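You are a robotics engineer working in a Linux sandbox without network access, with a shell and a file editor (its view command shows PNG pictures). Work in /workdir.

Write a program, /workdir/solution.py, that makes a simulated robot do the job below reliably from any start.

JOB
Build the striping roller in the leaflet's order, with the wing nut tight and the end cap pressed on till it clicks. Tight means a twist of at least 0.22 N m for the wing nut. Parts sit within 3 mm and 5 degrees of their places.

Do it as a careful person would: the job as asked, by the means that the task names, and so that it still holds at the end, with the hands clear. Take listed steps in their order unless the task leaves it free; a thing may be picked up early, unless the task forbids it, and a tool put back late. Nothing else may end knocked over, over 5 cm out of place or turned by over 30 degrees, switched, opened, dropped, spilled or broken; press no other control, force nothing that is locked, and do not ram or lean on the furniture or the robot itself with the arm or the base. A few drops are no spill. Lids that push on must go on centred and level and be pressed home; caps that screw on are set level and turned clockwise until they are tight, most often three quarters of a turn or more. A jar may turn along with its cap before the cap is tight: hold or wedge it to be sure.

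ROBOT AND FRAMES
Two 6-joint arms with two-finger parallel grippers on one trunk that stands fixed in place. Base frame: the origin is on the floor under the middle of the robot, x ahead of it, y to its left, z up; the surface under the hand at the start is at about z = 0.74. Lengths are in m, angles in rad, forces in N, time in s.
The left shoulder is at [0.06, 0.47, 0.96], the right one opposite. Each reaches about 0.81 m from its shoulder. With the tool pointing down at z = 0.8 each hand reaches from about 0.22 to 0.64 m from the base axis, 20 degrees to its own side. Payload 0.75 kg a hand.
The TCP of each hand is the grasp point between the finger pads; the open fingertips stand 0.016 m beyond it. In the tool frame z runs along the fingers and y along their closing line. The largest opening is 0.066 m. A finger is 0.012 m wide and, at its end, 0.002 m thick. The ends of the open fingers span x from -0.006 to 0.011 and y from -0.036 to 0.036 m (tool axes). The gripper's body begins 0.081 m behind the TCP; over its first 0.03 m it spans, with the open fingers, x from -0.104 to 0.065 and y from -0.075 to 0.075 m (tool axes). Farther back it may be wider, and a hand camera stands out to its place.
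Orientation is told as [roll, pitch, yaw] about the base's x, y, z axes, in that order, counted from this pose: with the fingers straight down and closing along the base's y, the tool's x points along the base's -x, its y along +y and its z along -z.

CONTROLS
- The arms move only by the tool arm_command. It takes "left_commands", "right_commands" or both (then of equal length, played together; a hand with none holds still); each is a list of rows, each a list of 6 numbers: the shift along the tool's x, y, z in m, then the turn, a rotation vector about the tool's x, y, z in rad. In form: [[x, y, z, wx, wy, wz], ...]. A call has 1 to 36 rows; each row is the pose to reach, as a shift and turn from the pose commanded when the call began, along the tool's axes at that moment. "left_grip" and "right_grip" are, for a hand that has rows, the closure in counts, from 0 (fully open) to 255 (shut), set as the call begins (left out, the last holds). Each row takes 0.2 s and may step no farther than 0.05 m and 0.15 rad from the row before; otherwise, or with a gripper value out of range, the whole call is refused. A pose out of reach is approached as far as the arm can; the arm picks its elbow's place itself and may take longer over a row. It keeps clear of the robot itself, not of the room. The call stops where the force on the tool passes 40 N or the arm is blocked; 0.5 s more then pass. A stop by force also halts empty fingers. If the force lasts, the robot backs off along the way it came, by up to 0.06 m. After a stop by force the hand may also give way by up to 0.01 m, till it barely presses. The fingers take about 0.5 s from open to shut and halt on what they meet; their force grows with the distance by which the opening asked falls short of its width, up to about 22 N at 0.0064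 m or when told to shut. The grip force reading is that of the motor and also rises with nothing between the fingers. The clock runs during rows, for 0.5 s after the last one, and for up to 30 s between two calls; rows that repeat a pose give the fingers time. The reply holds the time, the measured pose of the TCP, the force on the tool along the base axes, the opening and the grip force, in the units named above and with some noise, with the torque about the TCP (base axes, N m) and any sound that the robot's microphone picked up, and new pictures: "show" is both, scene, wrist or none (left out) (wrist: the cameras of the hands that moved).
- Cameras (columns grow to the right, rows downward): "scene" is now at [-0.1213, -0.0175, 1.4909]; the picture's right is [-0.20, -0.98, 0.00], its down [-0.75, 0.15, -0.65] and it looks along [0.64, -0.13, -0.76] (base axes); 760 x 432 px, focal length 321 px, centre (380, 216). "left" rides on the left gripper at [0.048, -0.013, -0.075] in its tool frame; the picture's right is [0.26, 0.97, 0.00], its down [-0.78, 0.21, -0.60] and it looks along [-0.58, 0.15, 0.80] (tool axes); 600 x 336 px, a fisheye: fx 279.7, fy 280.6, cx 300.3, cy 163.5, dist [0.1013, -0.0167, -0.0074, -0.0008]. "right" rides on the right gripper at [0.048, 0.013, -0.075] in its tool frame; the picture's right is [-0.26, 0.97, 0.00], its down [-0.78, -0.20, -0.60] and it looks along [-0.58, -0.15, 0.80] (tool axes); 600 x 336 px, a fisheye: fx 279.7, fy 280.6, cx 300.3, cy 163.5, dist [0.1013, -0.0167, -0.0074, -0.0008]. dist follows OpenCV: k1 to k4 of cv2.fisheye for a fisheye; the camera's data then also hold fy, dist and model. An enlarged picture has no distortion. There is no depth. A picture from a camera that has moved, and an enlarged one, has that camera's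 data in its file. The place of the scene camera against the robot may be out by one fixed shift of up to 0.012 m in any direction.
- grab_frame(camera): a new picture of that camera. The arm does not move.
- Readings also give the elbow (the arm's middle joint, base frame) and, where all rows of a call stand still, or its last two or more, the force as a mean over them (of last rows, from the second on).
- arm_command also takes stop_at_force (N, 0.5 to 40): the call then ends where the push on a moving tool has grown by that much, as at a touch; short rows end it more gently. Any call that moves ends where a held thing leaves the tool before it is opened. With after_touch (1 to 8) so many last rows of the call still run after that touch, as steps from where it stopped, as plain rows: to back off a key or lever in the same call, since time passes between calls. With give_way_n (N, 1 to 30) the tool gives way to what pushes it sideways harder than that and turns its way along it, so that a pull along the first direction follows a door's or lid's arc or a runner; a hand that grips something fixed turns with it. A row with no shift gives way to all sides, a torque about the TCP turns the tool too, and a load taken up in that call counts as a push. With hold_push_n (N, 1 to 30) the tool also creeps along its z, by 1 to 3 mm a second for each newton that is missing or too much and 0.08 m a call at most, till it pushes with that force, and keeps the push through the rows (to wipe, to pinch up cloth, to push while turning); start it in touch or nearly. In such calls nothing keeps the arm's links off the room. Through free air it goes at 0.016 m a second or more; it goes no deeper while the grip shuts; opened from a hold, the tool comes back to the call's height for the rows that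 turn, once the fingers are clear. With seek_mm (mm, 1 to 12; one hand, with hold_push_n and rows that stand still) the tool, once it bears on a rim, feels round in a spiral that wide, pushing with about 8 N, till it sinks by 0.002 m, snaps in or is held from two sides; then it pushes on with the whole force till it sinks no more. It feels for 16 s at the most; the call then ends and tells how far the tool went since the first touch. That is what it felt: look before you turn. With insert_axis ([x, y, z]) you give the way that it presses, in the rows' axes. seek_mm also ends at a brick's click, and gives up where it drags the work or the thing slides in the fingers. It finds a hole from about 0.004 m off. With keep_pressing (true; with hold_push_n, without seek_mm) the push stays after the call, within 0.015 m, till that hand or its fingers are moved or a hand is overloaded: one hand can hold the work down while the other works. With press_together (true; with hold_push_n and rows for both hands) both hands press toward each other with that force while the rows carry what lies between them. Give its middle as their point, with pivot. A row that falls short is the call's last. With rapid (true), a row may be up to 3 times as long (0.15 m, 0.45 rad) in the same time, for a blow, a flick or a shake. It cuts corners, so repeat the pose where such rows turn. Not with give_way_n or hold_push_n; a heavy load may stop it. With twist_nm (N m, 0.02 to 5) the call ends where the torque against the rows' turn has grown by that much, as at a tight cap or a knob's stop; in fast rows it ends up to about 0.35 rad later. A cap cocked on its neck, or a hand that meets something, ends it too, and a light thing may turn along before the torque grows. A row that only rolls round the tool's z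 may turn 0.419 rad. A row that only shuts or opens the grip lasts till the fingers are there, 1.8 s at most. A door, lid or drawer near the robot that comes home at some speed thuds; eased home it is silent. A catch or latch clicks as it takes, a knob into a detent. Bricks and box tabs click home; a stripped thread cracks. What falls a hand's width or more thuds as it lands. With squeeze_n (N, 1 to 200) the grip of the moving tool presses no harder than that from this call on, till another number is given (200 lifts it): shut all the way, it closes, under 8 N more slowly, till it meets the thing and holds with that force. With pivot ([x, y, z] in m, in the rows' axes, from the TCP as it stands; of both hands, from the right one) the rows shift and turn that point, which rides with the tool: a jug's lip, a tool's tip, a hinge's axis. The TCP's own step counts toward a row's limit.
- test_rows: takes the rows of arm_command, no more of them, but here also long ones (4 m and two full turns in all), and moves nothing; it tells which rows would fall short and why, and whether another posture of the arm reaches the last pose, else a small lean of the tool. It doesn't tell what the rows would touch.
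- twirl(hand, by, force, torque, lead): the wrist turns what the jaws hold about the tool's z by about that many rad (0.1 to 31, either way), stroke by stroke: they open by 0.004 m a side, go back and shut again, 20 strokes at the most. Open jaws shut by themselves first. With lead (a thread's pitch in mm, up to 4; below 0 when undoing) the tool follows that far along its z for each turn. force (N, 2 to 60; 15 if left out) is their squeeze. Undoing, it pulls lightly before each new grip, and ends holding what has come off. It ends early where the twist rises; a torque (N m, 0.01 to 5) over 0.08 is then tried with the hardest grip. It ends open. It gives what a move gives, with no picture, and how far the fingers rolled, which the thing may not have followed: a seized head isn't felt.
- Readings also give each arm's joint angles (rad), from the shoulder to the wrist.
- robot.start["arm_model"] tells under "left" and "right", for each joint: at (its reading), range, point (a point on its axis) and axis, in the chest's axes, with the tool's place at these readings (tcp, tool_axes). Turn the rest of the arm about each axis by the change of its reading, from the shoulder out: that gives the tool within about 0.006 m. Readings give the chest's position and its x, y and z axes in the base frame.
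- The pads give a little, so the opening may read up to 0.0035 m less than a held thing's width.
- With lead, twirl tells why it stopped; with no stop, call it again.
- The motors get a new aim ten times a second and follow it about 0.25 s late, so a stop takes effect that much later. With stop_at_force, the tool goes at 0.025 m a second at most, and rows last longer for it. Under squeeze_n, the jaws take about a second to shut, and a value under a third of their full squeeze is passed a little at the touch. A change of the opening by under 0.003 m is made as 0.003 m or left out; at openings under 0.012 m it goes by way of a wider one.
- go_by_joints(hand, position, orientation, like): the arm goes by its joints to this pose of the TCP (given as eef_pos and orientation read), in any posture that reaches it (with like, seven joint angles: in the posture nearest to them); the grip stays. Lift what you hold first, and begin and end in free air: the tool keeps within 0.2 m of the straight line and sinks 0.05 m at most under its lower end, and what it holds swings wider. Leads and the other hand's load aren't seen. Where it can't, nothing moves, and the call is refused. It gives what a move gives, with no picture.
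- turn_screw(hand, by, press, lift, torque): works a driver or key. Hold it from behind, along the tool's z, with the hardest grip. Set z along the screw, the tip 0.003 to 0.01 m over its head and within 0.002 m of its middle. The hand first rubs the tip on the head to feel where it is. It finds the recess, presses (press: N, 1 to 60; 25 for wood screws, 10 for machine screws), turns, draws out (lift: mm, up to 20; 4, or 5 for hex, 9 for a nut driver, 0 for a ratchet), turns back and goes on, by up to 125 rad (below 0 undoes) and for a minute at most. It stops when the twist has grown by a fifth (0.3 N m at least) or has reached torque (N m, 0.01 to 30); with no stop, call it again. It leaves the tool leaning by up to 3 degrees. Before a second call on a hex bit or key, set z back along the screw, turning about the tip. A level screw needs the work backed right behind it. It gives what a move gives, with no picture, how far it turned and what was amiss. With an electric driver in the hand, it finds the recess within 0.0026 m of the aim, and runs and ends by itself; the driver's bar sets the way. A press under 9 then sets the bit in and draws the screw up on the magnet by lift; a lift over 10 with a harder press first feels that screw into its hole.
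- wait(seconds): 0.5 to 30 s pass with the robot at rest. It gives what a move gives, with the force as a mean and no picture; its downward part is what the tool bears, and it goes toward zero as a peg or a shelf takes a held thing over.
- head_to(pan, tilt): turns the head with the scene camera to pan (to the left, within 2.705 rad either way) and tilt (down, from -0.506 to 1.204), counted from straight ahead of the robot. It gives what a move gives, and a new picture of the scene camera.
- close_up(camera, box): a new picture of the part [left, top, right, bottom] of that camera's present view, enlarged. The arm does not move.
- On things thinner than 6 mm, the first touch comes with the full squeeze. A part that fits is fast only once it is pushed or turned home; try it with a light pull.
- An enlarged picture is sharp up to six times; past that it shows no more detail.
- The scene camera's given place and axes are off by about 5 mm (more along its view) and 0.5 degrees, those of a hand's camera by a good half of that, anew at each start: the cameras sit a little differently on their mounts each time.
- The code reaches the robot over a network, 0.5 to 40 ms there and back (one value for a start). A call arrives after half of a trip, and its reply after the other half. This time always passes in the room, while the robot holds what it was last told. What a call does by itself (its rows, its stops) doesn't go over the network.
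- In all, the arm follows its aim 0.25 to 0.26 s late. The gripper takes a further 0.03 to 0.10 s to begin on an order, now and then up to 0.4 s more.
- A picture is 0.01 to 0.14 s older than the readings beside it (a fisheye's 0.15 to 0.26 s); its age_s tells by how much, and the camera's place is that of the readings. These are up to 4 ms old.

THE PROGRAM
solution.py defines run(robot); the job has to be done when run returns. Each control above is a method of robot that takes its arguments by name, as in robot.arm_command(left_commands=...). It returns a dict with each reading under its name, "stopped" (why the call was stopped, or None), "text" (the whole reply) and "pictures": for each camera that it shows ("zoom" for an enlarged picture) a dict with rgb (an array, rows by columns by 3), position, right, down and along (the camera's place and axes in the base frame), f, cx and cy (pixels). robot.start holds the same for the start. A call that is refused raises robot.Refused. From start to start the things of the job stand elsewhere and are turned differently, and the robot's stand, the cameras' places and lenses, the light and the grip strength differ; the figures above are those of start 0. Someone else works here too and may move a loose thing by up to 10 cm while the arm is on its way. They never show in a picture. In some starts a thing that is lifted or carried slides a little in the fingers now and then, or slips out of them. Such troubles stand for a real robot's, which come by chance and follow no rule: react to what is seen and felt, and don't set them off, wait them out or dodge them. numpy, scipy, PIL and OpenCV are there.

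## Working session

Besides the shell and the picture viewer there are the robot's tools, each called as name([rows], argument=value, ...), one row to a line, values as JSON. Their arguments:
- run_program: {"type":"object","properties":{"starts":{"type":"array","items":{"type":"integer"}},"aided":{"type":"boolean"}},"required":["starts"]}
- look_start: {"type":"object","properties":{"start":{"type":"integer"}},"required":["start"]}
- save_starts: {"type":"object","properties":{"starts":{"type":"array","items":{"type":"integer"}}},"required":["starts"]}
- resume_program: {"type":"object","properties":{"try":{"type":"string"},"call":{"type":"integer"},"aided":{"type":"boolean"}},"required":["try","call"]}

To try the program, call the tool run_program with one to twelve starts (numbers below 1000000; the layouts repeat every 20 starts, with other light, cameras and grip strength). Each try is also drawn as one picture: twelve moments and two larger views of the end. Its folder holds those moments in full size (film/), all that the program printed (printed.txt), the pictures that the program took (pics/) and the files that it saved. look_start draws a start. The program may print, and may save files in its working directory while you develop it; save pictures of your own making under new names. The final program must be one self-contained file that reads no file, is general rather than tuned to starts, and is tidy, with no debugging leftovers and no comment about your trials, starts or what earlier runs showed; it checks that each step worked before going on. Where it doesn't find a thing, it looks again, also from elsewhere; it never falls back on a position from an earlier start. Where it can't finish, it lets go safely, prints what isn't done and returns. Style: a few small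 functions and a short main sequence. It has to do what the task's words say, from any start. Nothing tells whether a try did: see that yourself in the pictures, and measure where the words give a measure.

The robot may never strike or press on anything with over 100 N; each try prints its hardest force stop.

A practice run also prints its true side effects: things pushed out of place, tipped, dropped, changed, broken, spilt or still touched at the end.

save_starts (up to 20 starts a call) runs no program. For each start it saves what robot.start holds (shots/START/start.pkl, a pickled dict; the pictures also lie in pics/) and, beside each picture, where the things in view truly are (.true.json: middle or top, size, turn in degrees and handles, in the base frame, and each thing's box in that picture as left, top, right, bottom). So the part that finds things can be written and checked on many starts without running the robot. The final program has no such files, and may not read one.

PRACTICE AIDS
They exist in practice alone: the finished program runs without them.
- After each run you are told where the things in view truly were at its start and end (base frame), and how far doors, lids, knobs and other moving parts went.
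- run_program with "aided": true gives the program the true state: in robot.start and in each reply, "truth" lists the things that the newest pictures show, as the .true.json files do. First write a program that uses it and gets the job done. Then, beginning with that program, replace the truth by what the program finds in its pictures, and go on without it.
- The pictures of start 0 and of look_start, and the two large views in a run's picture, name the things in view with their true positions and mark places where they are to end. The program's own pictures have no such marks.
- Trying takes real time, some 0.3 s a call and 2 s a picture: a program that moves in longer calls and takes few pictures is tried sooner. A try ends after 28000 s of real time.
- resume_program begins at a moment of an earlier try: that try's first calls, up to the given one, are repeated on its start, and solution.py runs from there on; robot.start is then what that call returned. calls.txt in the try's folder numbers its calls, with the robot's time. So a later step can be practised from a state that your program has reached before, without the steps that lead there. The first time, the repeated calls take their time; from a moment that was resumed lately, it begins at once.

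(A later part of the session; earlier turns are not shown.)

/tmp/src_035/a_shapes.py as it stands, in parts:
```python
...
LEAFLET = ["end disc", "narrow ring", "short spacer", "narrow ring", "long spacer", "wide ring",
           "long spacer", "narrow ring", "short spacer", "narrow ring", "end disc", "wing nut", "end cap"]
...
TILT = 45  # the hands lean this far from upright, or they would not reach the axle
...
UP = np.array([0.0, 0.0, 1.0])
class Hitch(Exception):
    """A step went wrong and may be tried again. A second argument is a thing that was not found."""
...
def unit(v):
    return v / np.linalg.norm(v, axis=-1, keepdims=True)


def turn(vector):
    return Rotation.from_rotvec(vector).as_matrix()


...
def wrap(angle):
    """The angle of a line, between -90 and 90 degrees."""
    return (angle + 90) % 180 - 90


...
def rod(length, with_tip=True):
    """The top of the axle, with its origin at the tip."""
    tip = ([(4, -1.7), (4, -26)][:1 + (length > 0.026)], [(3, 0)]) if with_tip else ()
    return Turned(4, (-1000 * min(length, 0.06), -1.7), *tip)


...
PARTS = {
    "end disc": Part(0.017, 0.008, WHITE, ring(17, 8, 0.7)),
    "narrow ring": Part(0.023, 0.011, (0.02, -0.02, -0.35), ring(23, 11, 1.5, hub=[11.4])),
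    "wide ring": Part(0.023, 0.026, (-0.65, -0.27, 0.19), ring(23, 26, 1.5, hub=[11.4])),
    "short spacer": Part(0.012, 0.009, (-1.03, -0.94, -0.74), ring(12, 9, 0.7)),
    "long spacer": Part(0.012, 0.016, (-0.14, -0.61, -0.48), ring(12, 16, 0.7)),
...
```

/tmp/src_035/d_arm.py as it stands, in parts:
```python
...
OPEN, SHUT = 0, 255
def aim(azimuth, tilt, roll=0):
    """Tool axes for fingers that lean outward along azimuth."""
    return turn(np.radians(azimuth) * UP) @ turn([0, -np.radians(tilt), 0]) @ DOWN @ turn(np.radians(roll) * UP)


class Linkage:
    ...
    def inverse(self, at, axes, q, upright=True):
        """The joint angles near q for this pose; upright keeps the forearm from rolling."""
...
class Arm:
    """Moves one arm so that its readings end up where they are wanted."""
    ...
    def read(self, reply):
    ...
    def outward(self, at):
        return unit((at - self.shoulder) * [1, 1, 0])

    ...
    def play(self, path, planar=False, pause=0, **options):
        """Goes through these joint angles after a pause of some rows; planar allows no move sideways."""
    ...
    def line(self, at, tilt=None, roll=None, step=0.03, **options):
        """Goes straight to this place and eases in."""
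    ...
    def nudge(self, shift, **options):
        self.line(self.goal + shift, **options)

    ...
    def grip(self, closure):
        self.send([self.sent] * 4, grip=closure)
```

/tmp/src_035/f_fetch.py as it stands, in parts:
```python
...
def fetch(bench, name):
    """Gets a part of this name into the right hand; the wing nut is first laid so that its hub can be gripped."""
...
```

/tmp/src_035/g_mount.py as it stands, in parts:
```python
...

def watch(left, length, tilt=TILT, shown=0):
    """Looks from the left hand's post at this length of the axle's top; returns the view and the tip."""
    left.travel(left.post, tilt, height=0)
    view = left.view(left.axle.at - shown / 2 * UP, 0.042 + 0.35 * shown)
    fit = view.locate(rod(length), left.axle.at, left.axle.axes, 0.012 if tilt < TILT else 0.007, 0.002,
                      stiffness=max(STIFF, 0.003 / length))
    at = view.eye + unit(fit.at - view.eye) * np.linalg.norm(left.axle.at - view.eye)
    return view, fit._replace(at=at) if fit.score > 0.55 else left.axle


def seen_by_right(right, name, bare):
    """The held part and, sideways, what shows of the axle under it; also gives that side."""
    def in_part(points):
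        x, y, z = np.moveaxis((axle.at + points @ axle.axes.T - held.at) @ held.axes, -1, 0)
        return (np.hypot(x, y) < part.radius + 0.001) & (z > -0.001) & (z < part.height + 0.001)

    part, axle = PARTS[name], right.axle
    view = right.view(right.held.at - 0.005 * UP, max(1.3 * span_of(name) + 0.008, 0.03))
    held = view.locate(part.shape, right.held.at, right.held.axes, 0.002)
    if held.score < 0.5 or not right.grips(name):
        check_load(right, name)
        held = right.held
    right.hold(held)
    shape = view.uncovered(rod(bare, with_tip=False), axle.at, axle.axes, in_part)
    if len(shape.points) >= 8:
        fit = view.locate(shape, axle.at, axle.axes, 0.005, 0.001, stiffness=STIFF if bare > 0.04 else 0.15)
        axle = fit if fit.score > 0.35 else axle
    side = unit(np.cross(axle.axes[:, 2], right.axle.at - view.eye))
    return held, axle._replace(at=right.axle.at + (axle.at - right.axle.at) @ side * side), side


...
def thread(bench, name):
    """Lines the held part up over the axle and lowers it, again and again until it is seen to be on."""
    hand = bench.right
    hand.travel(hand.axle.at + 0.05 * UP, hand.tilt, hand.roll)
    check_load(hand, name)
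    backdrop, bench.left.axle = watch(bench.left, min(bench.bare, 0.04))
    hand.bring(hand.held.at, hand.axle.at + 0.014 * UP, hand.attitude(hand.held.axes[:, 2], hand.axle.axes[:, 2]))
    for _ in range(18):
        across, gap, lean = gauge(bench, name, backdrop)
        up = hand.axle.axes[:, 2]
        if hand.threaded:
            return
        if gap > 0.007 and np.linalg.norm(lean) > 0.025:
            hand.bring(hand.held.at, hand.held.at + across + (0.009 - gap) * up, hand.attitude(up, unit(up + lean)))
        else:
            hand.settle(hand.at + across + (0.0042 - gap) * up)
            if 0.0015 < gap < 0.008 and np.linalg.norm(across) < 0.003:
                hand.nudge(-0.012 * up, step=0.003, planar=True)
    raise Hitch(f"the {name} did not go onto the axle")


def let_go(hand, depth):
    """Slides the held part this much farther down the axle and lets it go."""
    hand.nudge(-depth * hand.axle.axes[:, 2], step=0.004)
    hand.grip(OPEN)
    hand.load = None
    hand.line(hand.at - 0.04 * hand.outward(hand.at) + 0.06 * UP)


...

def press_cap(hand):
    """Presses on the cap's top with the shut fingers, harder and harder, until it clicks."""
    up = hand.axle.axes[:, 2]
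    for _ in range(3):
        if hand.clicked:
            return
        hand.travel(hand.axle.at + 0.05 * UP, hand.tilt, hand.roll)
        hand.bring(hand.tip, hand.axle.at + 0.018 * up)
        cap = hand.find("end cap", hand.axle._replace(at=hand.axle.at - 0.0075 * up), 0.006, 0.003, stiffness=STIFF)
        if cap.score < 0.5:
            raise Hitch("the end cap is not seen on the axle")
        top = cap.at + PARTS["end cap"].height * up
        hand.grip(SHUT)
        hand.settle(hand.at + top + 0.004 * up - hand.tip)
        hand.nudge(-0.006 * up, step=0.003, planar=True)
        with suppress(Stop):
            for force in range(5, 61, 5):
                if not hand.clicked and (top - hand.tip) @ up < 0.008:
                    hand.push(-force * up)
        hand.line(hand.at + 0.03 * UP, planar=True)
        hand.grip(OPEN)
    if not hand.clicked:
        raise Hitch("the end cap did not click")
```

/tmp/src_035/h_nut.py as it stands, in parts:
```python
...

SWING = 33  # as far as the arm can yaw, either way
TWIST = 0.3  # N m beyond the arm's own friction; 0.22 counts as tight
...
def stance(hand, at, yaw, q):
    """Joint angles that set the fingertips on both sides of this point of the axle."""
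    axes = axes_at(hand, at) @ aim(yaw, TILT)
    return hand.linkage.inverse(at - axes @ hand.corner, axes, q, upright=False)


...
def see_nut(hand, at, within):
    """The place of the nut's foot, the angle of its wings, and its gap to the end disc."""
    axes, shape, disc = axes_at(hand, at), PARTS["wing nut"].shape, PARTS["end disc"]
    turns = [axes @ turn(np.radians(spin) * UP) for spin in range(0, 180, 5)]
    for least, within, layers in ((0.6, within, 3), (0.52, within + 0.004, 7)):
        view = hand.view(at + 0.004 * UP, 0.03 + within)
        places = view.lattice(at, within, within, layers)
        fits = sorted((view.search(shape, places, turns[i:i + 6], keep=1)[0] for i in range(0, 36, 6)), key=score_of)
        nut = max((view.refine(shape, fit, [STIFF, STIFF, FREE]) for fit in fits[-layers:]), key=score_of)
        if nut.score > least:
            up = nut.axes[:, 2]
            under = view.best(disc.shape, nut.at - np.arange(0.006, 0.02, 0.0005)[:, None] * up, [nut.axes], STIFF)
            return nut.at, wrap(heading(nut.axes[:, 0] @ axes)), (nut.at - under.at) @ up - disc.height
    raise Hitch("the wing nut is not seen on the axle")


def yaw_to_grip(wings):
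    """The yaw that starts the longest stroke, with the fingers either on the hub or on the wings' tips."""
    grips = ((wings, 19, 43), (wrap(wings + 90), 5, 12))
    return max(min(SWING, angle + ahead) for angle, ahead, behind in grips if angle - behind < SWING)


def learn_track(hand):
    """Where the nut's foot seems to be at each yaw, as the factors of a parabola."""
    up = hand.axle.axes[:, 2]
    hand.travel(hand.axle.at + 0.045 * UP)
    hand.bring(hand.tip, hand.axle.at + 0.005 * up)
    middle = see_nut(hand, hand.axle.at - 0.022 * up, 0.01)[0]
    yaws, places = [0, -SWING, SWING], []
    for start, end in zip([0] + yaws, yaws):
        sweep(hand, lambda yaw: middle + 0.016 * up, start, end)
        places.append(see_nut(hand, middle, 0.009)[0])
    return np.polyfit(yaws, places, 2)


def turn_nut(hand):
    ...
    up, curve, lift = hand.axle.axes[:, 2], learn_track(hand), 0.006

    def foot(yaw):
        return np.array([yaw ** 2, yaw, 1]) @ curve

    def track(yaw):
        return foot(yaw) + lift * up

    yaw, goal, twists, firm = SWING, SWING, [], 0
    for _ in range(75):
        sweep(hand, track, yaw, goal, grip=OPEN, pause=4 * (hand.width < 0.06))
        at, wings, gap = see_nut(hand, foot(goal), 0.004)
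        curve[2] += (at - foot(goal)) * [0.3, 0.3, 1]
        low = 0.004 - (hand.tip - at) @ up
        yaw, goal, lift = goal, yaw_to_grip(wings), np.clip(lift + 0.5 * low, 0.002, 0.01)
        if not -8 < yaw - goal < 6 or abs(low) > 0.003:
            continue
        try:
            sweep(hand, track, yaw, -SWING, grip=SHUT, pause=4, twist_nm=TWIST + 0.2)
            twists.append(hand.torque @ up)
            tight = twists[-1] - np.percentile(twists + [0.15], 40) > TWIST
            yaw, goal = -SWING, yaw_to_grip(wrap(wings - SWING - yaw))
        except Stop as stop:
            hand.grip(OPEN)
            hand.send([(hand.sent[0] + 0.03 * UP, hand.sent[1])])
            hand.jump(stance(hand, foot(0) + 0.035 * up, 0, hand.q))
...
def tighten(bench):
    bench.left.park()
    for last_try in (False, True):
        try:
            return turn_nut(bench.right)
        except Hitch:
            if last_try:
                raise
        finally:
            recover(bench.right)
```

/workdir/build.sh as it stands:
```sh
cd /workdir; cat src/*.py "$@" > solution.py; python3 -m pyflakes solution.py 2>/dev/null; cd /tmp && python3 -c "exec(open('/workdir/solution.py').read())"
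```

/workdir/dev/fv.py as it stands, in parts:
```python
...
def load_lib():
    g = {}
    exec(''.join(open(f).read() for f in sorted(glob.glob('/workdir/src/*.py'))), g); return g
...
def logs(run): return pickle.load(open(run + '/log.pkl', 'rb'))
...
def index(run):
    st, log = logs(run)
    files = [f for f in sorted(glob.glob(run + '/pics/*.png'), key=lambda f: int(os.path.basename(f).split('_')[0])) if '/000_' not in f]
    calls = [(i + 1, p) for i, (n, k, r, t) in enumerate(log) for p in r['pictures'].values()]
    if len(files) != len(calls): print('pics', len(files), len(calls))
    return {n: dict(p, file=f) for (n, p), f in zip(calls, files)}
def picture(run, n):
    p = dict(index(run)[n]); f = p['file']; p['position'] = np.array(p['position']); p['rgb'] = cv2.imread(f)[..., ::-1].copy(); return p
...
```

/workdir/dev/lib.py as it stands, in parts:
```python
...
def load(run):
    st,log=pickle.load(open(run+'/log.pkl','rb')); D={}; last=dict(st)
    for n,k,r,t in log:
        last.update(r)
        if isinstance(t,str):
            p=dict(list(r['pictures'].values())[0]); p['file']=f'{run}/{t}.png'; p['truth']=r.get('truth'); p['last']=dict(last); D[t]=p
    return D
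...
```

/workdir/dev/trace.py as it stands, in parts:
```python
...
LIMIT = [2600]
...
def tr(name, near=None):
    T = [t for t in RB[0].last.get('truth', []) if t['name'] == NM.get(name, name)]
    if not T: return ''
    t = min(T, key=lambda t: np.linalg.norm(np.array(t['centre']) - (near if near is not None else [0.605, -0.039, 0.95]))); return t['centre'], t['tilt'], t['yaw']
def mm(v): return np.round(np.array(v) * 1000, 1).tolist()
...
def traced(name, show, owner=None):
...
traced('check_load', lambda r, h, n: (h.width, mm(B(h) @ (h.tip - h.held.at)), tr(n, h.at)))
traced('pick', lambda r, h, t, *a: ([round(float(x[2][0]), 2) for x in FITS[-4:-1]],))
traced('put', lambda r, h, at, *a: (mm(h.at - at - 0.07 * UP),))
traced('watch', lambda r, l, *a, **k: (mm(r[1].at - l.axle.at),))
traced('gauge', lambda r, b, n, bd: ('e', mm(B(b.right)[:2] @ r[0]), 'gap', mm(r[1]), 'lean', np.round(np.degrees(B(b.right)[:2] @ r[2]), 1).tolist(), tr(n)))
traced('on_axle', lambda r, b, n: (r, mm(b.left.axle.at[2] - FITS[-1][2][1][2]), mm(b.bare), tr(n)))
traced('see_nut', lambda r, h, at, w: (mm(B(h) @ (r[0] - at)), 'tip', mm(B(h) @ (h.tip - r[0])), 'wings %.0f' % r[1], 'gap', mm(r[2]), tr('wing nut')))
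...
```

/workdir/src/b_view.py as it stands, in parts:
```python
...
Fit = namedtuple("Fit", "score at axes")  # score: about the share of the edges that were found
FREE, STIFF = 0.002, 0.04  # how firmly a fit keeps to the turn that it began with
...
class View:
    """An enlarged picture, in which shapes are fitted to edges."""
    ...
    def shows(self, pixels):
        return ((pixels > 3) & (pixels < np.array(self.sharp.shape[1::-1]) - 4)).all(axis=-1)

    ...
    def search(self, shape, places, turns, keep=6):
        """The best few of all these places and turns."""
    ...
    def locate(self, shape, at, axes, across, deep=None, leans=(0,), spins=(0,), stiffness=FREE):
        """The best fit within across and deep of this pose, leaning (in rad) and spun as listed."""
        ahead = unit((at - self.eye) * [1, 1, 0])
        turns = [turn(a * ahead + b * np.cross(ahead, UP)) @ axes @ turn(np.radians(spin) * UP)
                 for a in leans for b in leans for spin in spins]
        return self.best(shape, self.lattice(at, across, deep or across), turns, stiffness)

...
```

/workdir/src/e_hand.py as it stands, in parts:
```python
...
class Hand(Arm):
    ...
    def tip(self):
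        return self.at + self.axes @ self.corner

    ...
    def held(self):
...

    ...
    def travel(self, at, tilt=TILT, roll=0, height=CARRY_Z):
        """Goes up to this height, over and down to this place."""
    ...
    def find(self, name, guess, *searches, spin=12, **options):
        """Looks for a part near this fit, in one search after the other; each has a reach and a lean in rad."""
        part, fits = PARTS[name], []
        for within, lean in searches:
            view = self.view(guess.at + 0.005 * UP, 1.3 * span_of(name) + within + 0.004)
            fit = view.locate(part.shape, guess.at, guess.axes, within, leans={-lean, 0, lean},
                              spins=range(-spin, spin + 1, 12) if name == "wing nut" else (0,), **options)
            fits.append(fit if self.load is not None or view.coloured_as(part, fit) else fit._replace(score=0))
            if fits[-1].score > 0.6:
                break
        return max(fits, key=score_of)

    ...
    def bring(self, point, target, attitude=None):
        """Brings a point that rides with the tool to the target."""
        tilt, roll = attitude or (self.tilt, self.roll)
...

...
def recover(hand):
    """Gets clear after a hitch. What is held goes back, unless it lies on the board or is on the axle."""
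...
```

```bash
cd /workdir && cat > /tmp/ed.py <<'EOF'
def sub(p,old,new,count=1):
    s=open(p).read(); assert old in s,(p,old); open(p,'w').write(s.replace(old,new,count))
def between(p,a,b,new):
    s=open(p).read(); i=s.index(a); j=s.index(b,i); open(p,'w').write(s[:i]+new+s[j:])
EOF
PYTHONPATH=/tmp python3 - <<'EOF'
from ed import *
sub('src/e_hand.py','fit if self.load is not None or view.coloured_as','fit if within < 0.015 or view.coloured_as')
G='src/g_mount.py'
between(G,'def watch(','def seen_by_right','''def watch(left, tilt=TILT, shown=0):
    """A view from the left hand's post that takes in the axle's top and this much more of it."""
    left.travel(left.post, tilt, height=0)
    return left.view(left.axle.at - shown / 2 * UP, 0.042 + 0.35 * shown)


def axle_in(view, axle, length, within):
    """The axle's tip within this of an earlier fit, and as far away; length is how much of it shows."""
    fit = view.locate(rod(length), axle.at, axle.axes, within, 0.002, stiffness=max(STIFF, 0.003 / length))
    at = view.eye + unit(fit.at - view.eye) * np.linalg.norm(axle.at - view.eye)
    return fit._replace(at=at) if fit.score > 0.55 else axle


''')
sub(G,'''    backdrop, bench.left.axle = watch(bench.left, min(bench.bare, 0.04))
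''','''    backdrop = watch(bench.left)
    bench.left.axle = axle_in(backdrop, bench.left.axle, min(bench.bare, 0.04), 0.007)
''')
between(G,'def let_go(','def press_cap','''def start_nut(hand):
    """Gives the held nut a first turn and opens; so it will get tight where its wings can be gripped."""
    up, path = hand.axle.axes[:, 2], []
    hand.nudge(((hand.axle.at - hand.held.at) @ up - 0.0135) * up, step=0.004)
    with suppress(Hitch):
        for spin in turn(-np.radians(np.arange(0, 37, 4))[:, None] * up):
            at = hand.held.at + spin @ (hand.at - hand.held.at)
            path.append(hand.linkage.inverse(at, spin @ hand.axes, (path or [hand.q])[-1], upright=False))
    hand.play(path)
    hand.grip(OPEN)
    hand.play(path[::-2] + path[:1])


def let_go(hand, name):
    """Slides the held part a little farther down the axle and lets it go."""
    if name == "wing nut":
        start_nut(hand)
    else:
        hand.nudge(-(0.005 if name == "end cap" else 0.01) * hand.axle.axes[:, 2], step=0.004)
        hand.grip(OPEN)
    hand.load = None
    hand.line(hand.at - 0.04 * hand.outward(hand.at) + 0.06 * UP)


def grip_again(hand, name, depth):
    """Grips a part that hangs on the axle with its foot this far under the tip."""
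    hand.travel(hand.axle.at + 0.05 * UP)
    hand.bring(hand.tip, hand.axle.at + (PARTS[name].height / 2 - 0.004 - depth) * hand.axle.axes[:, 2])
    hand.grip(SHUT)


def depth_on_axle(bench, name):
    """How far under the tip a part of this name is seen, over those that were there before; None if it is not."""
    part, left, found = PARTS[name], bench.left, []
    spins = range(0, 180, 10) if name == "wing nut" else (0,)
    for tilt, shown in [(TILT, min(bench.bare, 0.055)), (20, bench.bare)][:1 + (bench.bare > 0.06)]:
        view = watch(left, tilt, shown)
        axle = left.axle if tilt == TILT else axle_in(view, left.axle, bench.bare - part.height, 0.018)
        up = axle.axes[:, 2]
        side = unit(np.cross(up, axle.at - view.eye))
        places = np.array([axle.at - depth * up + aside * side for aside in np.arange(-0.005, 0.0051, 0.001)
                           for depth in np.arange(0, 0.012 if name == "end cap" else shown + 0.008, 0.001)])
        fit = view.best(part.shape, places, [axle.axes @ turn(np.radians(spin) * UP) for spin in spins], STIFF)
        found.append((fit.score, (axle.at - fit.at) @ up))
    score, depth = max(found)
    return depth if score > 0.47 else None


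def mount(bench, name):
    """Puts one part on the axle, with new tries after a hitch, until it is seen to have slid down."""
    trouble, depth = f"the {name} is not seen in its place", None
    enough = 0 if name in ("wing nut", "end cap") else min(0.05, 0.85 * bench.bare)
    for _ in range(8):
        under_way = depth is not None
        try:
            if under_way:
                grip_again(bench.right, name, depth)
            else:
                fetch(bench, name)
                under_way = True
                thread(bench, name)
            let_go(bench.right, name)
        except Hitch as hitch:
            trouble = hitch.args[0]
            bench.misses += hitch.args[1:]
            for hand in bench.hands:
                recover(hand)
        depth = depth_on_axle(bench, name) if under_way else None
        if depth is not None and depth > enough:
            bench.bare -= PARTS[name].height
            bench.misses.clear()
            return
    raise Hitch(trouble)


''')
H='src/h_nut.py'
sub(H,'SWING = 33  # as far as the arm can yaw, either way','LEAN, SWING = 50, 38  # the hand\'s tilt, and how far the arm can then yaw either way')
sub(H,'aim(yaw, TILT)','aim(yaw, LEAN)')
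sub(H,'(wings, 19, 43)','(wings, 15, 40)')
sub(H,'hand.travel(hand.axle.at + 0.045 * UP)','hand.travel(hand.axle.at + 0.045 * UP, LEAN)')
EOF
cat > /tmp/n4.py <<'EOF'
# replay see_nut with the new model
import sys; sys.path.insert(0,'/workdir/dev')
from fv import *
import re,time
g=load_lib(); globals().update({k:v for k,v in g.items() if not k.startswith('__')})
np.set_printoptions(precision=1,suppress=True,linewidth=160)
for run in sys.argv[1:]:
    run='runs/'+run
    F=pickle.load(open(run+'/fits.pkl','rb')); st,log=logs(run); L=open(run+'/log.txt').read().split('POINT tighten')[1]
    P=pickle.load(open(run+'/points.pkl','rb')); H=pickle.loads([v[1] for v in P.values() if v[0]=='tighten'][0])[0]['right']
    class Hd:
        axle=Fit(*H['axle'][1:]); shoulder=H['shoulder']; outward=Arm.outward
        def view(s,at,half): s.k+=1; return View(picture(run,s.ns[min(s.k-1,len(s.ns)-1)]))
    h=Hd(); out=[]; last=None; t0=time.time()
    rows=[l for l in L.split('\n') if 'see_nut' in l]
    for l in rows[:60:2]+[l for l in rows if 'HITCH' in l]:
        k=int(re.search(r'(?: f|fits )(\d+)',l)[1]); n=int(re.search(r'#(\d+)',l)[1]); h.ns=sorted({F[k][0],n}); h.k=0
        m=re.search(r'\] (\[.*?\]) tip .*wings (\S+) gap (\S+) \(.*, (\S+)\)',l)
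        best=max([x for x in F[k:k+10] if x[0] in h.ns and len(x[1])!=0][:3],key=lambda x:x[2][0]); at=best[2][1]+np.array([0.0015,-0.0015,0.001])
        sc=[]; rf=View.refine
        def rr(s,a,b,c):
            f=rf(s,a,b,c)
            if np.ndim(c): sc.append(f.score)
            return f
        View.refine=rr
        try: p,w,gap=see_nut(h,at,0.004)
        except Hitch: w=gap=np.nan
        View.refine=rf
        if m: out.append((max(sc),wrap(w-float(m[4])+38),gap*1000-float(m[3]),h.k))
        else: print('  was hitch:',max(sc),w,gap)
    o=np.array(out); print(run,'%.1fs'%((time.time()-t0)/len(o)),'scores',np.sort(o[:,0]*100)[:6],'wings err',o[:,1].min().round(),o[:,1].max().round(),'gap diff',o[:,2].mean().round(1),o[:,2].std().round(1),'retries',(o[:,3]>1).sum(),flush=True)
EOF
python3 /tmp/n4.py 035_start10 035_start11 035_start13 035_start15 035_start17
```

```text
  was hitch: 0.6069326323960726 11.888892231124998 0.007067658630178806
  was hitch: 0.6069326323960726 11.888892231124998 0.007067658630178806
  was hitch: 0.5491832149949315 -11.007278795016532 0.004499237709834113
runs/035_start10 0.6s scores [58.4 59.8 60.9 61.6 61.9 65.3] wings err 1.0 4.0 gap diff -0.3 0.2 retries 5
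runs/035_start11 0.2s scores [64.2 65.3 65.4 65.8 67.1 68. ] wings err -1.0 1.0 gap diff -0.4 0.1 retries 0
runs/035_start13 0.3s scores [62.7 64.7 66.3 66.8 67.6 67.7] wings err -2.0 1.0 gap diff -0.3 0.2 retries 0
  was hitch: 0.6508201668548153 -22.450377312438093 -0.0006252556395176306
  was hitch: 0.6508201668548153 -22.450377312438093 -0.0006252556395176306
runs/035_start15 0.3s scores [57.2 61.9 62.1 63.  63.  63.9] wings err 0.0 4.0 gap diff -0.3 0.2 retries 1
runs/035_start17 0.3s scores [61.2 63.6 63.8 64.2 64.3 64.6] wings err -2.0 -0.0 gap diff -0.3 0.1 retries 0
```

save_starts(starts=[18,19,20,21,22,23,24,25,26,27,28,29])

```text
shots/18: start.pkl, pics/000_scene.true.json, pics/000_right.true.json, pics/000_left.true.json
shots/19: start.pkl, pics/000_scene.true.json, pics/000_right.true.json, pics/000_left.true.json
shots/20: start.pkl, pics/000_scene.true.json, pics/000_right.true.json, pics/000_left.true.json
shots/21: start.pkl, pics/000_scene.true.json, pics/000_right.true.json, pics/000_left.true.json
shots/22: start.pkl, pics/000_scene.true.json, pics/000_right.true.json, pics/000_left.true.json
shots/23: start.pkl, pics/000_scene.true.json, pics/000_right.true.json, pics/000_left.true.json
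shots/24: start.pkl, pics/000_scene.true.json, pics/000_right.true.json, pics/000_left.true.json
shots/25: start.pkl, pics/000_scene.true.json, pics/000_right.true.json, pics/000_left.true.json
shots/26: start.pkl, pics/000_scene.true.json, pics/000_right.true.json, pics/000_left.true.json
shots/27: start.pkl, pics/000_scene.true.json, pics/000_right.true.json, pics/000_left.true.json
shots/28: start.pkl, pics/000_scene.true.json, pics/000_right.true.json, pics/000_left.true.json
shots/29: start.pkl, pics/000_scene.true.json, pics/000_right.true.json, pics/000_left.true.json
```

```bash
cd /workdir && PYTHONPATH=/tmp python3 - <<'EOF'
from ed import *
H='src/h_nut.py'
sub(H,'((0.6, within, 3), (0.52, within + 0.004, 7))','((0.56, within, 3), (0.48, within + 0.004, 7))')
sub(H,'yaw, goal, twists, firm = SWING, SWING, [], 0','yaw, goal, twists, firm, leeway = SWING, SWING, [], 0, 0.003')
sub(H,'''        if not -8 < yaw - goal < 6 or abs(low) > 0.003:
            continue
        try:''','''        if not -8 < yaw - goal < 6 or abs(low) > leeway:
            leeway += 0.0007
            continue
        leeway = 0.003
        try:''')
sub(H,'for last_try in (False, True):','for last_try in (False, False, True):')
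T='dev/trace.py'
sub(T,"traced('watch', lambda r, l, *a, **k: (mm(r[1].at - l.axle.at),))","traced('axle_in', lambda r, v, a, *b: (mm(r.at - a.at),))")
sub(T,"traced('on_axle', lambda r, b, n: (r, mm(b.left.axle.at[2] - FITS[-1][2][1][2]), mm(b.bare), tr(n)))","""traced('depth_on_axle', lambda r, b, n: (r and mm(r), mm(b.bare), tr(n)))
traced('start_nut', lambda r, h: (RB[0].last['right_contact_force'],))
traced('grip_again', lambda r, h, n, d: (h.width, RB[0].last['right_contact_force']))""")
sub(T,"[round(float(x[2][0]), 2) for x in FITS[-4:-1]],","[round(float(x[2][0]), 2) for x in FITS[-7:]],")
EOF
cat /tmp/short.py
```

```text
LEAFLET[:12] = []
LIMIT[0] = 260
_prepare = prepare
def prepare(b): _prepare(b); b.bare = 0.017
traced('find', lambda r, h, n, g, *a, **k: (n, mm(B(h) @ (r.at - g.at)), tr(n)), Hand)
```

```bash
cd /workdir && cat > /tmp/short.py <<'EOF'
LEAFLET[:] = ["end disc", "wing nut"]
LIMIT[0] = 330
_doa = depth_on_axle; FAKE = [1]
def depth_on_axle(b, n):
    d = _doa(b, n)
    return 0.026 if FAKE and FAKE.pop() else d
EOF
sh build.sh dev/trace.py /tmp/short.py
```

```text
(no output)
```

run_program(starts=[18,19,20], aided=true)

```text
start 18: the program ran to its end; ended at 334 s after 208 calls; force stops 0; side effects: none; picture: runs/037_start18/film.png
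truly, at the start (base frame, m): end disc middle [0.541, 0.18, 0.756], turned -135.0 degrees; narrow foam ring middle [0.658, 0.191, 0.757], turned -135.0 degrees; short spacer middle [0.59, 0.23, 0.756], turned -135.0 degrees; narrow foam ring middle [0.714, 0.247, 0.757], turned -135.0 degrees; long spacer middle [0.336, -0.025, 0.76], turned -135.0 degrees; wide foam ring middle [0.318, -0.148, 0.765], turned -135.0 degrees; long spacer middle [0.29, -0.071, 0.76], turned -135.0 degrees; narrow foam ring middle [0.375, -0.092, 0.757], turned -135.0 degrees; short spacer middle [0.636, 0.276, 0.756], turned -135.0 degrees; narrow foam ring middle [0.689, 0.329, 0.757], turned -135.0 degrees; end disc middle [0.385, 0.025, 0.756], turned -135.0 degrees; wing nut middle [0.488, 0.127, 0.76], turned -135.0 degrees; end cap middle [0.431, 0.071, 0.76], turned -135.0 degrees; roller frame middle [0.541, -0.103, 0.84], turned -135.0 degrees; roller parts board middle [0.544, 0.021, 0.789], turned -135.0 degrees
truly, at the end (base frame, m): end disc middle [0.541, 0.18, 0.756], turned -135.0 degrees; narrow foam ring middle [0.658, 0.191, 0.757], turned -135.0 degrees; short spacer middle [0.59, 0.23, 0.756], turned -135.0 degrees; narrow foam ring middle [0.714, 0.248, 0.757], turned -135.0 degrees; long spacer middle [0.336, -0.025, 0.76], turned -135.0 degrees; wide foam ring middle [0.318, -0.148, 0.765], turned -135.0 degrees; long spacer middle [0.29, -0.071, 0.76], turned -135.0 degrees; narrow foam ring middle [0.375, -0.092, 0.757], turned -135.0 degrees; short spacer middle [0.636, 0.276, 0.756], turned -135.0 degrees; narrow foam ring middle [0.689, 0.329, 0.757], turned -135.0 degrees; end disc middle [0.605, -0.039, 0.768], turned -151.0 degrees; wing nut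 middle [0.604, -0.039, 0.913], turned -5.0 degrees; end cap middle [0.431, 0.071, 0.76], turned -135.0 degrees; roller frame middle [0.541, -0.102, 0.84], turned -135.0 degrees; roller parts board middle [0.544, 0.021, 0.789], turned -135.0 degrees; striping roller leaflet middle [0.961, -0.026, 0.873], turned -124.0 degrees
recover
    hand.grip(OPEN)
    ~~~~~~~~~^^^^^^
  File "solution.py", line 658, in grip
    self.send([self.sent] * 4, grip=closure)
    ~~~~~~~~~^^^^^^^^^^^^^^^^^^^^^^^^^^^^^^^
  File "solution.py", line 582, in send
    self.call("arm_command", **options)
    ~~~~~~~~~^^^^^^^^^^^^^^^^^^^^^^^^^^
  File "solution.py", line 547, in call
    reply = getattr(self.robot, control)(**arguments)
  File "solution.py", line 1316, in f
    if s.last['clock'] > LIMIT[0]: raise TimeoutError('overlay limit')
                                   ^^^^^^^^^^^^^^^^^^^^^^^^^^^^^^^^^^^
TimeoutError: overlay limit

start 19: the program ran to its end; ended at 334 s after 225 calls; force stops 0; side effects: none; picture: runs/037_start19/film.png
truly, at the start (base frame, m): end disc middle [0.541, 0.181, 0.756], turned -135.0 degrees; narrow foam ring middle [0.658, 0.191, 0.757], turned -135.0 degrees; short spacer middle [0.59, 0.23, 0.756], turned -135.0 degrees; narrow foam ring middle [0.714, 0.248, 0.757], turned -135.0 degrees; long spacer middle [0.336, -0.025, 0.76], turned -135.0 degrees; wide foam ring middle [0.318, -0.148, 0.765], turned -135.0 degrees; long spacer middle [0.29, -0.071, 0.76], turned -135.0 degrees; narrow foam ring middle [0.375, -0.092, 0.757], turned -135.0 degrees; short spacer middle [0.636, 0.276, 0.756], turned -135.0 degrees; narrow foam ring middle [0.689, 0.329, 0.757], turned -135.0 degrees; end disc middle [0.385,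 0.025, 0.756], turned -135.0 degrees; wing nut middle [0.488, 0.127, 0.76], turned -135.0 degrees; end cap middle [0.431, 0.071, 0.76], turned -135.0 degrees; roller frame middle [0.541, -0.102, 0.84], turned -135.0 degrees; roller parts board middle [0.544, 0.021, 0.789], turned -135.0 degrees
truly, at the end (base frame, m): end disc middle [0.541, 0.18, 0.756], turned -135.0 degrees; narrow foam ring middle [0.658, 0.191, 0.757], turned -135.0 degrees; short spacer middle [0.591, 0.23, 0.756], turned -135.0 degrees; narrow foam ring middle [0.714, 0.248, 0.757], turned -135.0 degrees; long spacer middle [0.336, -0.025, 0.76], turned -135.0 degrees; wide foam ring middle [0.318, -0.149, 0.765], turned -135.0 degrees; long spacer middle [0.29, -0.071, 0.76], turned -135.0 degrees; narrow foam ring middle [0.375, -0.092, 0.757], turned -135.0 degrees; short spacer middle [0.636, 0.276, 0.756], turned -135.0 degrees; narrow foam ring middle [0.689, 0.329, 0.757], turned -135.0 degrees; end disc middle [0.604, -0.039, 0.768], turned -163.0 degrees; wing nut middle [0.398, 0.024, 0.76], turned 79.0 degrees; end cap middle [0.431, 0.071, 0.76], turned -135.0 degrees; roller parts board middle [0.545, 0.021, 0.789], turned -135.0 degrees; striped cloth middle [0.644, -0.595, 0.766], its own corners [[0.602, -0.541, 0.741], [0.556, -0.676, 0.741], [0.563, -0.645, 0.797], [0.777, -0.5, 0.741]], 18% lying open; roller frame middle [0.541, -0.103, 0.84], turned -135.0 degrees
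.015) * back, hand.sent[1]) for rise in (0.015, 0.03, 0.045)])
    ~~~~~~~~~^^^^^^^^^^^^^^^^^^^^^^^^^^^^^^^^^^^^^^^^^^^^^^^^^^^^^^^^^^^^^^^^^^^^^^^^^^^^^^^^^^^^^^^^^^^^^^^^^^^^^
  File "solution.py", line 582, in send
    self.call("arm_command", **options)
    ~~~~~~~~~^^^^^^^^^^^^^^^^^^^^^^^^^^
  File "solution.py", line 547, in call
    reply = getattr(self.robot, control)(**arguments)
  File "solution.py", line 1316, in f
    if s.last['clock'] > LIMIT[0]: raise TimeoutError('overlay limit')
                                   ^^^^^^^^^^^^^^^^^^^^^^^^^^^^^^^^^^^
TimeoutError: overlay limit

start 20: the program ran to its end; ended at 331 s after 265 calls; force stops 0; side effects: none; picture: runs/037_start20/film.png
truly, at the start (base frame, m): end disc middle [0.541, 0.18, 0.756], turned -135.0 degrees; narrow foam ring middle [0.658, 0.191, 0.757], turned -135.0 degrees; short spacer middle [0.59, 0.23, 0.756], turned -135.0 degrees; narrow foam ring middle [0.714, 0.247, 0.757], turned -135.0 degrees; long spacer middle [0.336, -0.025, 0.76], turned -135.0 degrees; wide foam ring middle [0.318, -0.148, 0.765], turned -135.0 degrees; long spacer middle [0.29, -0.071, 0.76], turned -135.0 degrees; narrow foam ring middle [0.375, -0.092, 0.757], turned -135.0 degrees; short spacer middle [0.636, 0.276, 0.756], turned -135.0 degrees; narrow foam ring middle [0.689, 0.329, 0.757], turned -135.0 degrees; end disc middle [0.385, 0.025, 0.756], turned -135.0 degrees; wing nut middle [0.488, 0.127, 0.76], turned -135.0 degrees; end cap middle [0.431, 0.071, 0.76], turned -135.0 degrees; roller frame middle [0.541, -0.103, 0.84], turned -135.0 degrees; roller parts board middle [0.544, 0.021, 0.789], turned -135.0 degrees
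truly, at the end (base frame, m): end disc middle [0.541, 0.18, 0.756], turned -135.0 degrees; narrow foam ring middle [0.657, 0.191, 0.757], turned -135.0 degrees; short spacer middle [0.59, 0.23, 0.756], turned -135.0 degrees; narrow foam ring middle [0.714, 0.248, 0.757], turned -135.0 degrees; long spacer middle [0.336, -0.025, 0.76], turned -135.0 degrees; wide foam ring middle [0.318, -0.148, 0.765], turned -135.0 degrees; long spacer middle [0.29, -0.071, 0.76], turned -135.0 degrees; narrow foam ring middle [0.375, -0.092, 0.757], turned -135.0 degrees; short spacer middle [0.636, 0.276, 0.756], turned -135.0 degrees; narrow foam ring middle [0.689, 0.329, 0.757], turned -135.0 degrees; end disc middle [0.605, -0.038, 0.768], turned -157.0 degrees; wing nut middle [0.604, -0.038, 0.916], turned -164.0 degrees; end cap middle [0.431, 0.071, 0.76], turned -135.0 degrees; roller frame middle [0.541, -0.102, 0.84], turned -135.0 degrees; roller parts board middle [0.544, 0.021, 0.789], turned -135.0 degrees; striping roller leaflet middle [0.938, -0.013, 0.873], turned -141.0 degrees
recover
    hand.grip(OPEN)
    ~~~~~~~~~^^^^^^
  File "solution.py", line 658, in grip
    self.send([self.sent] * 4, grip=closure)
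    ~~~~~~~~~^^^^^^^^^^^^^^^^^^^^^^^^^^^^^^^
  File "solution.py", line 582, in send
    self.call("arm_command", **options)
    ~~~~~~~~~^^^^^^^^^^^^^^^^^^^^^^^^^^
  File "solution.py", line 547, in call
    reply = getattr(self.robot, control)(**arguments)
  File "solution.py", line 1316, in f
    if s.last['clock'] > LIMIT[0]: raise TimeoutError('overlay limit')
                                   ^^^^^^^^^^^^^^^^^^^^^^^^^^^^^^^^^^^
TimeoutError: overlay limit
```

```bash
cd /workdir; for s in 19 18; do echo == $s; grep -v -E "^  File|^    |Traceback" runs/037_start$s/log.txt | sed -n '6,64p' | cut -c1-190; done
```

```text
== 19
POINT end disc #25 t44
  #26 t44 choose f7 [] end disc right [0.3793 0.0199] 0.84 room 12.5 15
  #29 t50 first_look f7 [0.79] [-8.3, 16.8, -4.0] [-0.041   0.0099  0.9991]
  #38 t58 check_load f11 [0.72] 0.0319 [-0.4, -0.2, 1.0] ([0.381, 0.027, 0.805], 0, -135.0)
  #38 t58 pick f7  [0.83, 0.89, 0.79, 0.8, 0.76, 0.69, 0.72]
  #42 t64 check_load f12 [0.71] 0.0319 [-0.5, -0.1, 1.2] ([0.608, -0.031, 0.958], 2, -151.0)
  #44 t68 axle_in f13 [0.68] [-0.1, 0.0, -0.2]
  #47 t69 gauge f14 [0.72, 0.86, 0.7] e [-0.5, 0.3] gap 13.1 lean [-0.9, 0.2] ([0.605, -0.039, 0.944], 1, -150.0)
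  #54 t77 gauge f17 [0.72, 0.97, 0.73] e [-0.5, 2.0] gap 0.1 lean [-1.4, -0.0] ([0.604, -0.038, 0.93], 2, -151.0)
  #64 t92 gauge f20 [0.71, 0.97, 0.71] e [0.7, -1.4] gap 2.6 lean [-1.4, -0.1] ([0.602, -0.038, 0.934], 1, -150.0)
  #73 t102 gauge f23 [0.72, 0.97, 0.73] e [1.2, 0.3] gap -7.7 lean [-1.1, -0.3] ([0.604, -0.04, 0.924], 1, -151.0)
  #80 t110 axle_in f27 [0.89] [-4.1, -3.6, -1.8]
  #80 t110 depth_on_axle f26 [0.29, 0.89, 0.67] 160.6 163.0 ([0.604, -0.039, 0.768], 0, -163.0)
  #83 t116 grip_again f29 [] 0.0074 [-4.8, -1.6, 1.9]
  #90 t124 axle_in f30 [0.88] [-4.0, -3.8, -1.2]
  #90 t124 depth_on_axle f29 [0.29, 0.88, 0.66] 160.4 163.0 ([0.604, -0.039, 0.768], 0, -163.0)
POINT wing nut #90 t124
  #93 t132 choose f32 [] wing nut left [0.4798 0.1231] 0.78 room 13.3 13
  #96 t138 first_look f32 [0.81] [8.6, 1.8, -1.3] [-0.013  -0.0081  0.9999]
  #108 t154 check_load f36 [0.6, 0.66] 0.0168 [-0.9, -5.5, 1.6] ([0.488, 0.125, 0.811], 4, -135.0)
  #108 t154 pick f32  [0.66, 0.81, 0.69, 0.69, 0.71, 0.6, 0.66]
  #108 t154 free_spot f38 [] [0.386 0.024] [8.3, 17.5]
  #119 t175 put f38 [] [5.8, -0.4, 4.0]
  #122 t182 choose f38 [] wing nut right [0.3865 0.0218] 0.67 room 15.5 13
  #125 t188 first_look f38 [0.74] [-4.0, 17.1, -4.9] [-0.0338 -0.0034  0.9994]
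  #128 t192 pick HITCH the wing nut is no longer seen where it was fits 38 [0.74, 0.14, 0.4]
  #129 t194 recover f41 [] left
  #134 t203 recover f41 [] right
  #139 t206 choose f41 [] wing nut left [0.4837 0.0042] 0.7 room 31.2 13
  #142 t212 first_look f41 [0.81] [7.4, 5.8, 0.0] [-0.0597 -0.036   0.9976]
  #154 t225 check_load HITCH the wing nut has slipped fits 45 [0.39, 0.45]
  #154 t225 pick HITCH the wing nut has slipped fits 41 [0.81, 0.79, 0.76, 0.78, 0.39, 0.45]
  #169 t246 put f47 [] [3.5, -0.8, -0.3]
  #171 t252 recover f47 [] left
  #172 t253 recover f47 [] right
  #174 t254 choose f47 [] wing nut left [0.4838 0.006 ] 0.74 room 31.8 13
  #177 t260 first_look f47 [0.76] [11.0, 0.2, 0.4] [-0.0586 -0.0394  0.9975]
  #188 t273 check_load f51 [0.72] 0.0156 [1.6, -0.8, 2.9] ([0.494, 0.011, 0.81], 0, 112.0)
  #188 t273 pick f47  [0.39, 0.45, 0.76, 0.79, 0.76, 0.8, 0.72]
  #188 t273 free_spot f52 [] [0.386 0.024] [8.3, 17.5]
   >> 189 stopped in row 6 (left hand): the held thing left the tool; the commanded pose is now the measured one ['stopped in row 6 (left hand): the held thing left the tool; the commanded p
  #189 t276 put HITCH stopped in row 6 (left hand): the held thing left the tool; the commanded pose is now the measured one fits 52 []
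  #194 t285 recover f52 [] left
  #195 t286 recover f52 [] right
  #202 t291 choose f52 [] wing nut left [0.5808 0.2224] 0.58 room 9.4 11
  #206 t296 first_look HITCH the wing nut was not found fits 52 [0.34, 0.37]
  #206 t296 pick HITCH the wing nut was not found fits 52 [0.34, 0.37]
  #211 t312 recover f54 [] left
  #212 t313 recover f54 [] right
  #220 t320 choose f54 [] wing nut left [0.6268 0.2681] 0.58 room 12.1 12
  #224 t325 first_look HITCH the wing nut was not found fits 54 [0.36, 0.37]
  #224 t325 pick HITCH the wing nut was not found fits 54 [0.36, 0.37]
<run_path>.Hitch: ('the wing nut was not found', Thing(name='wing nut', at=array([0.6268, 0.2681, 0.752 ]), radius=0.009, height=0.0104, score=0.5794101238250733))

During handling of the above exception, another exception occurred:

TimeoutError: overlay limit

== 18
POINT end disc #25 t44
  #26 t44 choose f7 [] end disc right [0.3853 0.0279] 0.81 room 14.6 15
  #29 t50 first_look f7 [0.83] [12.6, -16.8, -7.9] [0.0292 0.0245 0.9993]
  #40 t60 check_load f11 [0.71] 0.0322 [0.3, -0.2, 0.8] ([0.387, 0.026, 0.807], 0, -135.0)
  #40 t60 pick f7  [0.75, 0.79, 0.83, 0.82, 0.77, 0.74, 0.71]
  #44 t65 check_load f12 [0.71] 0.0322 [0.2, -0.0, 0.7] ([0.611, -0.039, 0.96], 0, -154.0)
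  #46 t69 axle_in f13 [0.67] [0.1, 0.1, -0.0]
  #49 t71 gauge f14 [0.69, 0.88, 0.64] e [0.8, -0.3] gap 11.8 lean [1.4, -0.0] ([0.604, -0.039, 0.943], 1, -154.0)
  #56 t80 gauge f17 [0.68, 0.89, 0.71] e [0.1, -0.9] gap 2.0 lean [1.2, -0.3] ([0.604, -0.038, 0.933], 1, -154.0)
  #64 t88 gauge f20 [0.69, 0.93, 0.75] e [0.4, 0.5] gap -6.4 lean [1.5, -0.1] ([0.605, -0.04, 0.925], 2, -154.0)
  #71 t96 axle_in f24 [0.84] [3.5, 4.0, 0.6]
  #71 t96 depth_on_axle f23 [0.36, 0.84, 0.65] 160.1 163.0 ([0.604, -0.039, 0.768], 0, -150.0)
  #75 t102 grip_again f26 [] 0.0072 [1.3, 0.1, 4.1]
  #82 t111 axle_in f27 [0.83] [3.6, 4.3, 0.4]
  #82 t111 depth_on_axle f26 [0.37, 0.83, 0.65] 161.0 163.0 ([0.605, -0.039, 0.768], 0, -150.0)
POINT wing nut #82 t111
  #85 t118 choose f29 [] wing nut left [0.4858 0.1311] 0.79 room 13.5 13
  #88 t124 first_look f29 [0.77] [1.7, -3.8, -1.5] [-0.0161 -0.045   0.9989]
  #99 t139 check_load f33 [0.6, 0.64] 0.017 [-1.5, -4.1, 1.4] ([0.486, 0.127, 0.811], 7, -136.0)
  #99 t139 pick f29  [0.65, 0.77, 0.71, 0.71, 0.75, 0.6, 0.64]
  #99 t139 free_spot f35 [] [0.398 0.024] [11.9, 13.1]
  #110 t159 put f35 [] [9.9, 3.2, 3.7]
  #113 t166 choose f35 [] wing nut right [0.4024 0.0238] 0.66 room 14.0 13
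  #116 t172 first_look f35 [0.81] [13.9, -16.0, -8.5] [0.0312 0.0206 0.9993]
  #125 t183 check_load f39 [0.64] 0.016 [-0.1, 0.5, -0.6] ([0.4, 0.023, 0.812], 1, 74.0)
  #125 t183 pick f35  [0.6, 0.64, 0.81, 0.79, 0.76, 0.77, 0.64]
  #129 t189 check_load f40 [0.67] 0.016 [-1.4, 0.8, -0.3] ([0.61, -0.038, 0.967], 1, 56.0)
  #131 t192 axle_in f41 [0.69] [-0.3, -0.4, 0.1]
  #134 t194 gauge f42 [0.64, 0.93, 0.72] e [2.9, 0.5] gap 14.6 lean [1.4, -0.4] ([0.602, -0.041, 0.951], 2, 55.0)
  #137 t196 gauge f45 [0.66, 0.9, 0.68] e [0.3, -2.0] gap 7.1 lean [0.4, 0.4] ([0.603, -0.037, 0.943], 3, 54.0)
  #144 t201 gauge f48 [0.67, 0.92, 0.8] e [0.5, 0.4] gap -9.6 lean [0.4, 0.1] ([0.605, -0.04, 0.926], 2, 54.0)
  #148 t209 start_nut f51 [] [5.6, 5.6, -2.9]
  #153 t214 axle_in f52 [0.75] [4.1, 4.7, 0.6]
  #153 t214 depth_on_axle f51 [0.79, 0.75, 0.78] 21.4 155.0 ([0.605, -0.039, 0.916], 0, 22.0)
POINT tighten #153 t214
  #158 t222 see_nut f54 [0.46, 0.52, 0.65, 0.12] [-0.8, 0.3, 1.6] tip [1.1, -0.7, 24.8] wings -16 gap -1.3 ([0.605, -0.039, 0.916], 0, 22.0)
  #159 t224 sweep f58 [] 0 -> 0 0.0659 [0.5, 0.5, 2.6] [-0.13, 0.07, -0.01]
  #160 t224 see_nut f58 [0.47, 0.54, 0.65, 0.13] [0.3, 0.0, -0.2] tip [-1.0, -1.7, 13.8] wings -16 gap 3.8 ([0.605, -0.039, 0.916], 0, 22.0)
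  #161 t226 sweep f62 [] 0 -> -38 0.0659 [-9.8, -11.0, 0.5] [0.16, 0.05, 0.12]
  #162 t226 see_nut f62 [0.29, 0.5, 0.74, 0.19] [-1.0, -4.7, 1.5] tip [1.2, 6.8, 13.3] wings -18 gap 4.3 ([0.605, -0.039, 0.916], 0, 22.0)
  #163 t229 sweep f66 [] -38 -> 38 0.0659 [-12.8, -5.3, -0.6] [-0.03, -0.14, -0.1]
  #164 t229 see_nut f66 [0.46, 0.47, 0.7, 0.17] [2.0, 7.4, 7.3] tip [-2.1, -11.7, 7.0] wings -15 gap 4.5 ([0.605, -0.039, 0.916], 0, 22.0)
  #165 t230 sweep f70 [] 38 -> 38 0.0659 [-4.6, -2.6, 0.3] [-0.02, 0.01, 0.03]
  #166 t230 see_nut f70 [0.48, 0.4, 0.66, 0.13] [0.6, 0.5, -1.0] tip [-0.7, 0.9, 6.8] wings -16 gap 8.1 ([0.605, -0.039, 0.916], 0, 22.0)
  #167 t233 sweep f74 [] 38 -> -1 0.0659 [8.9, 7.1, -2.2] [0.0, 0.09, -0.03]
  #168 t233 see_nut f74 [0.4, 0.48, 0.61, 0.14] [0.7, -1.8, 1.2] tip [-1.4, 4.8, 3.1] wings -16 gap -0.1 ([0.605, -0.039, 0.916], 0, 22.0)
  #169 t236 sweep f78 [] -1 -> -38 0.0158 [-11.6, -11.8, -0.7] [0.2, -0.02, 0.16]
  #170 t240 sweep f78 [] -38 -> 38 0.0659 [-13.2, -5.8, -0.4] [-0.04, -0.14, -0.08]
  #171 t240 see_nut f78 [0.59, 0.64, 0.68, 0.16] [-0.9, 1.1, -1.0] tip [0.7, -4.5, 5.3] wings -54 gap 4.9 ([0.604, -0.038, 0.916], 0, -17.0)
  #172 t244 sweep f82 [] 38 -> -38 0.0406 [-10.0, -11.9, 1.7] [0.08, -0.03, 0.13]
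  #173 t248 sweep f82 [] -38 -> 38 0.0656 [-13.0, -6.0, 0.3] [-0.01, -0.12, -0.13]
  #174 t248 see_nut f82 [0.39, 0.41, 0.7, 0.16] [-0.7, 0.3, -0.0] tip [0.6, -4.1, 4.1] wings 52 gap 5.8 ([0.604, -0.039, 0.915], 0, -91.0)
  #175 t253 sweep f86 [] 38 -> -38 0.0158 [-10.0, -10.3, 0.1] [0.19, -0.12, 0.11]
  #176 t256 sweep f86 [] -38 -> -9 0.0659 [10.4, 9.3, -2.6] [-0.18, 0.08, -0.02]
  #177 t256 see_nut f86 [0.38, 0.43, 0.7, 0.17] [-0.3, -0.7, 0.5] tip [0.6, -2.2, 3.3] wings -17 gap 5.0 ([0.604, -0.039, 0.915], 0, -156.0)
  #178 t259 sweep f90 [] -9 -> -38 0.0168 [-8.1, -10.6, -0.1] [0.16, -0.07, 0.16]
  #179 t263 sweep f90 [] -38 -> 38 0.0659 [-13.1, -6.4, -0.2] [-0.05, -0.15, -0.09]
  #180 t263 see_nut f90 [0.61, 0.6, 0.62, 0.13] [1.0, 0.1, -1.2] tip [-1.2, -3.2, 4.0] wings -43 gap 4.3 ([0.605, -0.039, 0.915], 0, 175.0)
  #181 t267 sweep f94 [] 38 -> -38 0.0403 [-10.2, -11.6, -0.2] [0.09, -0.06, 0.12]
```

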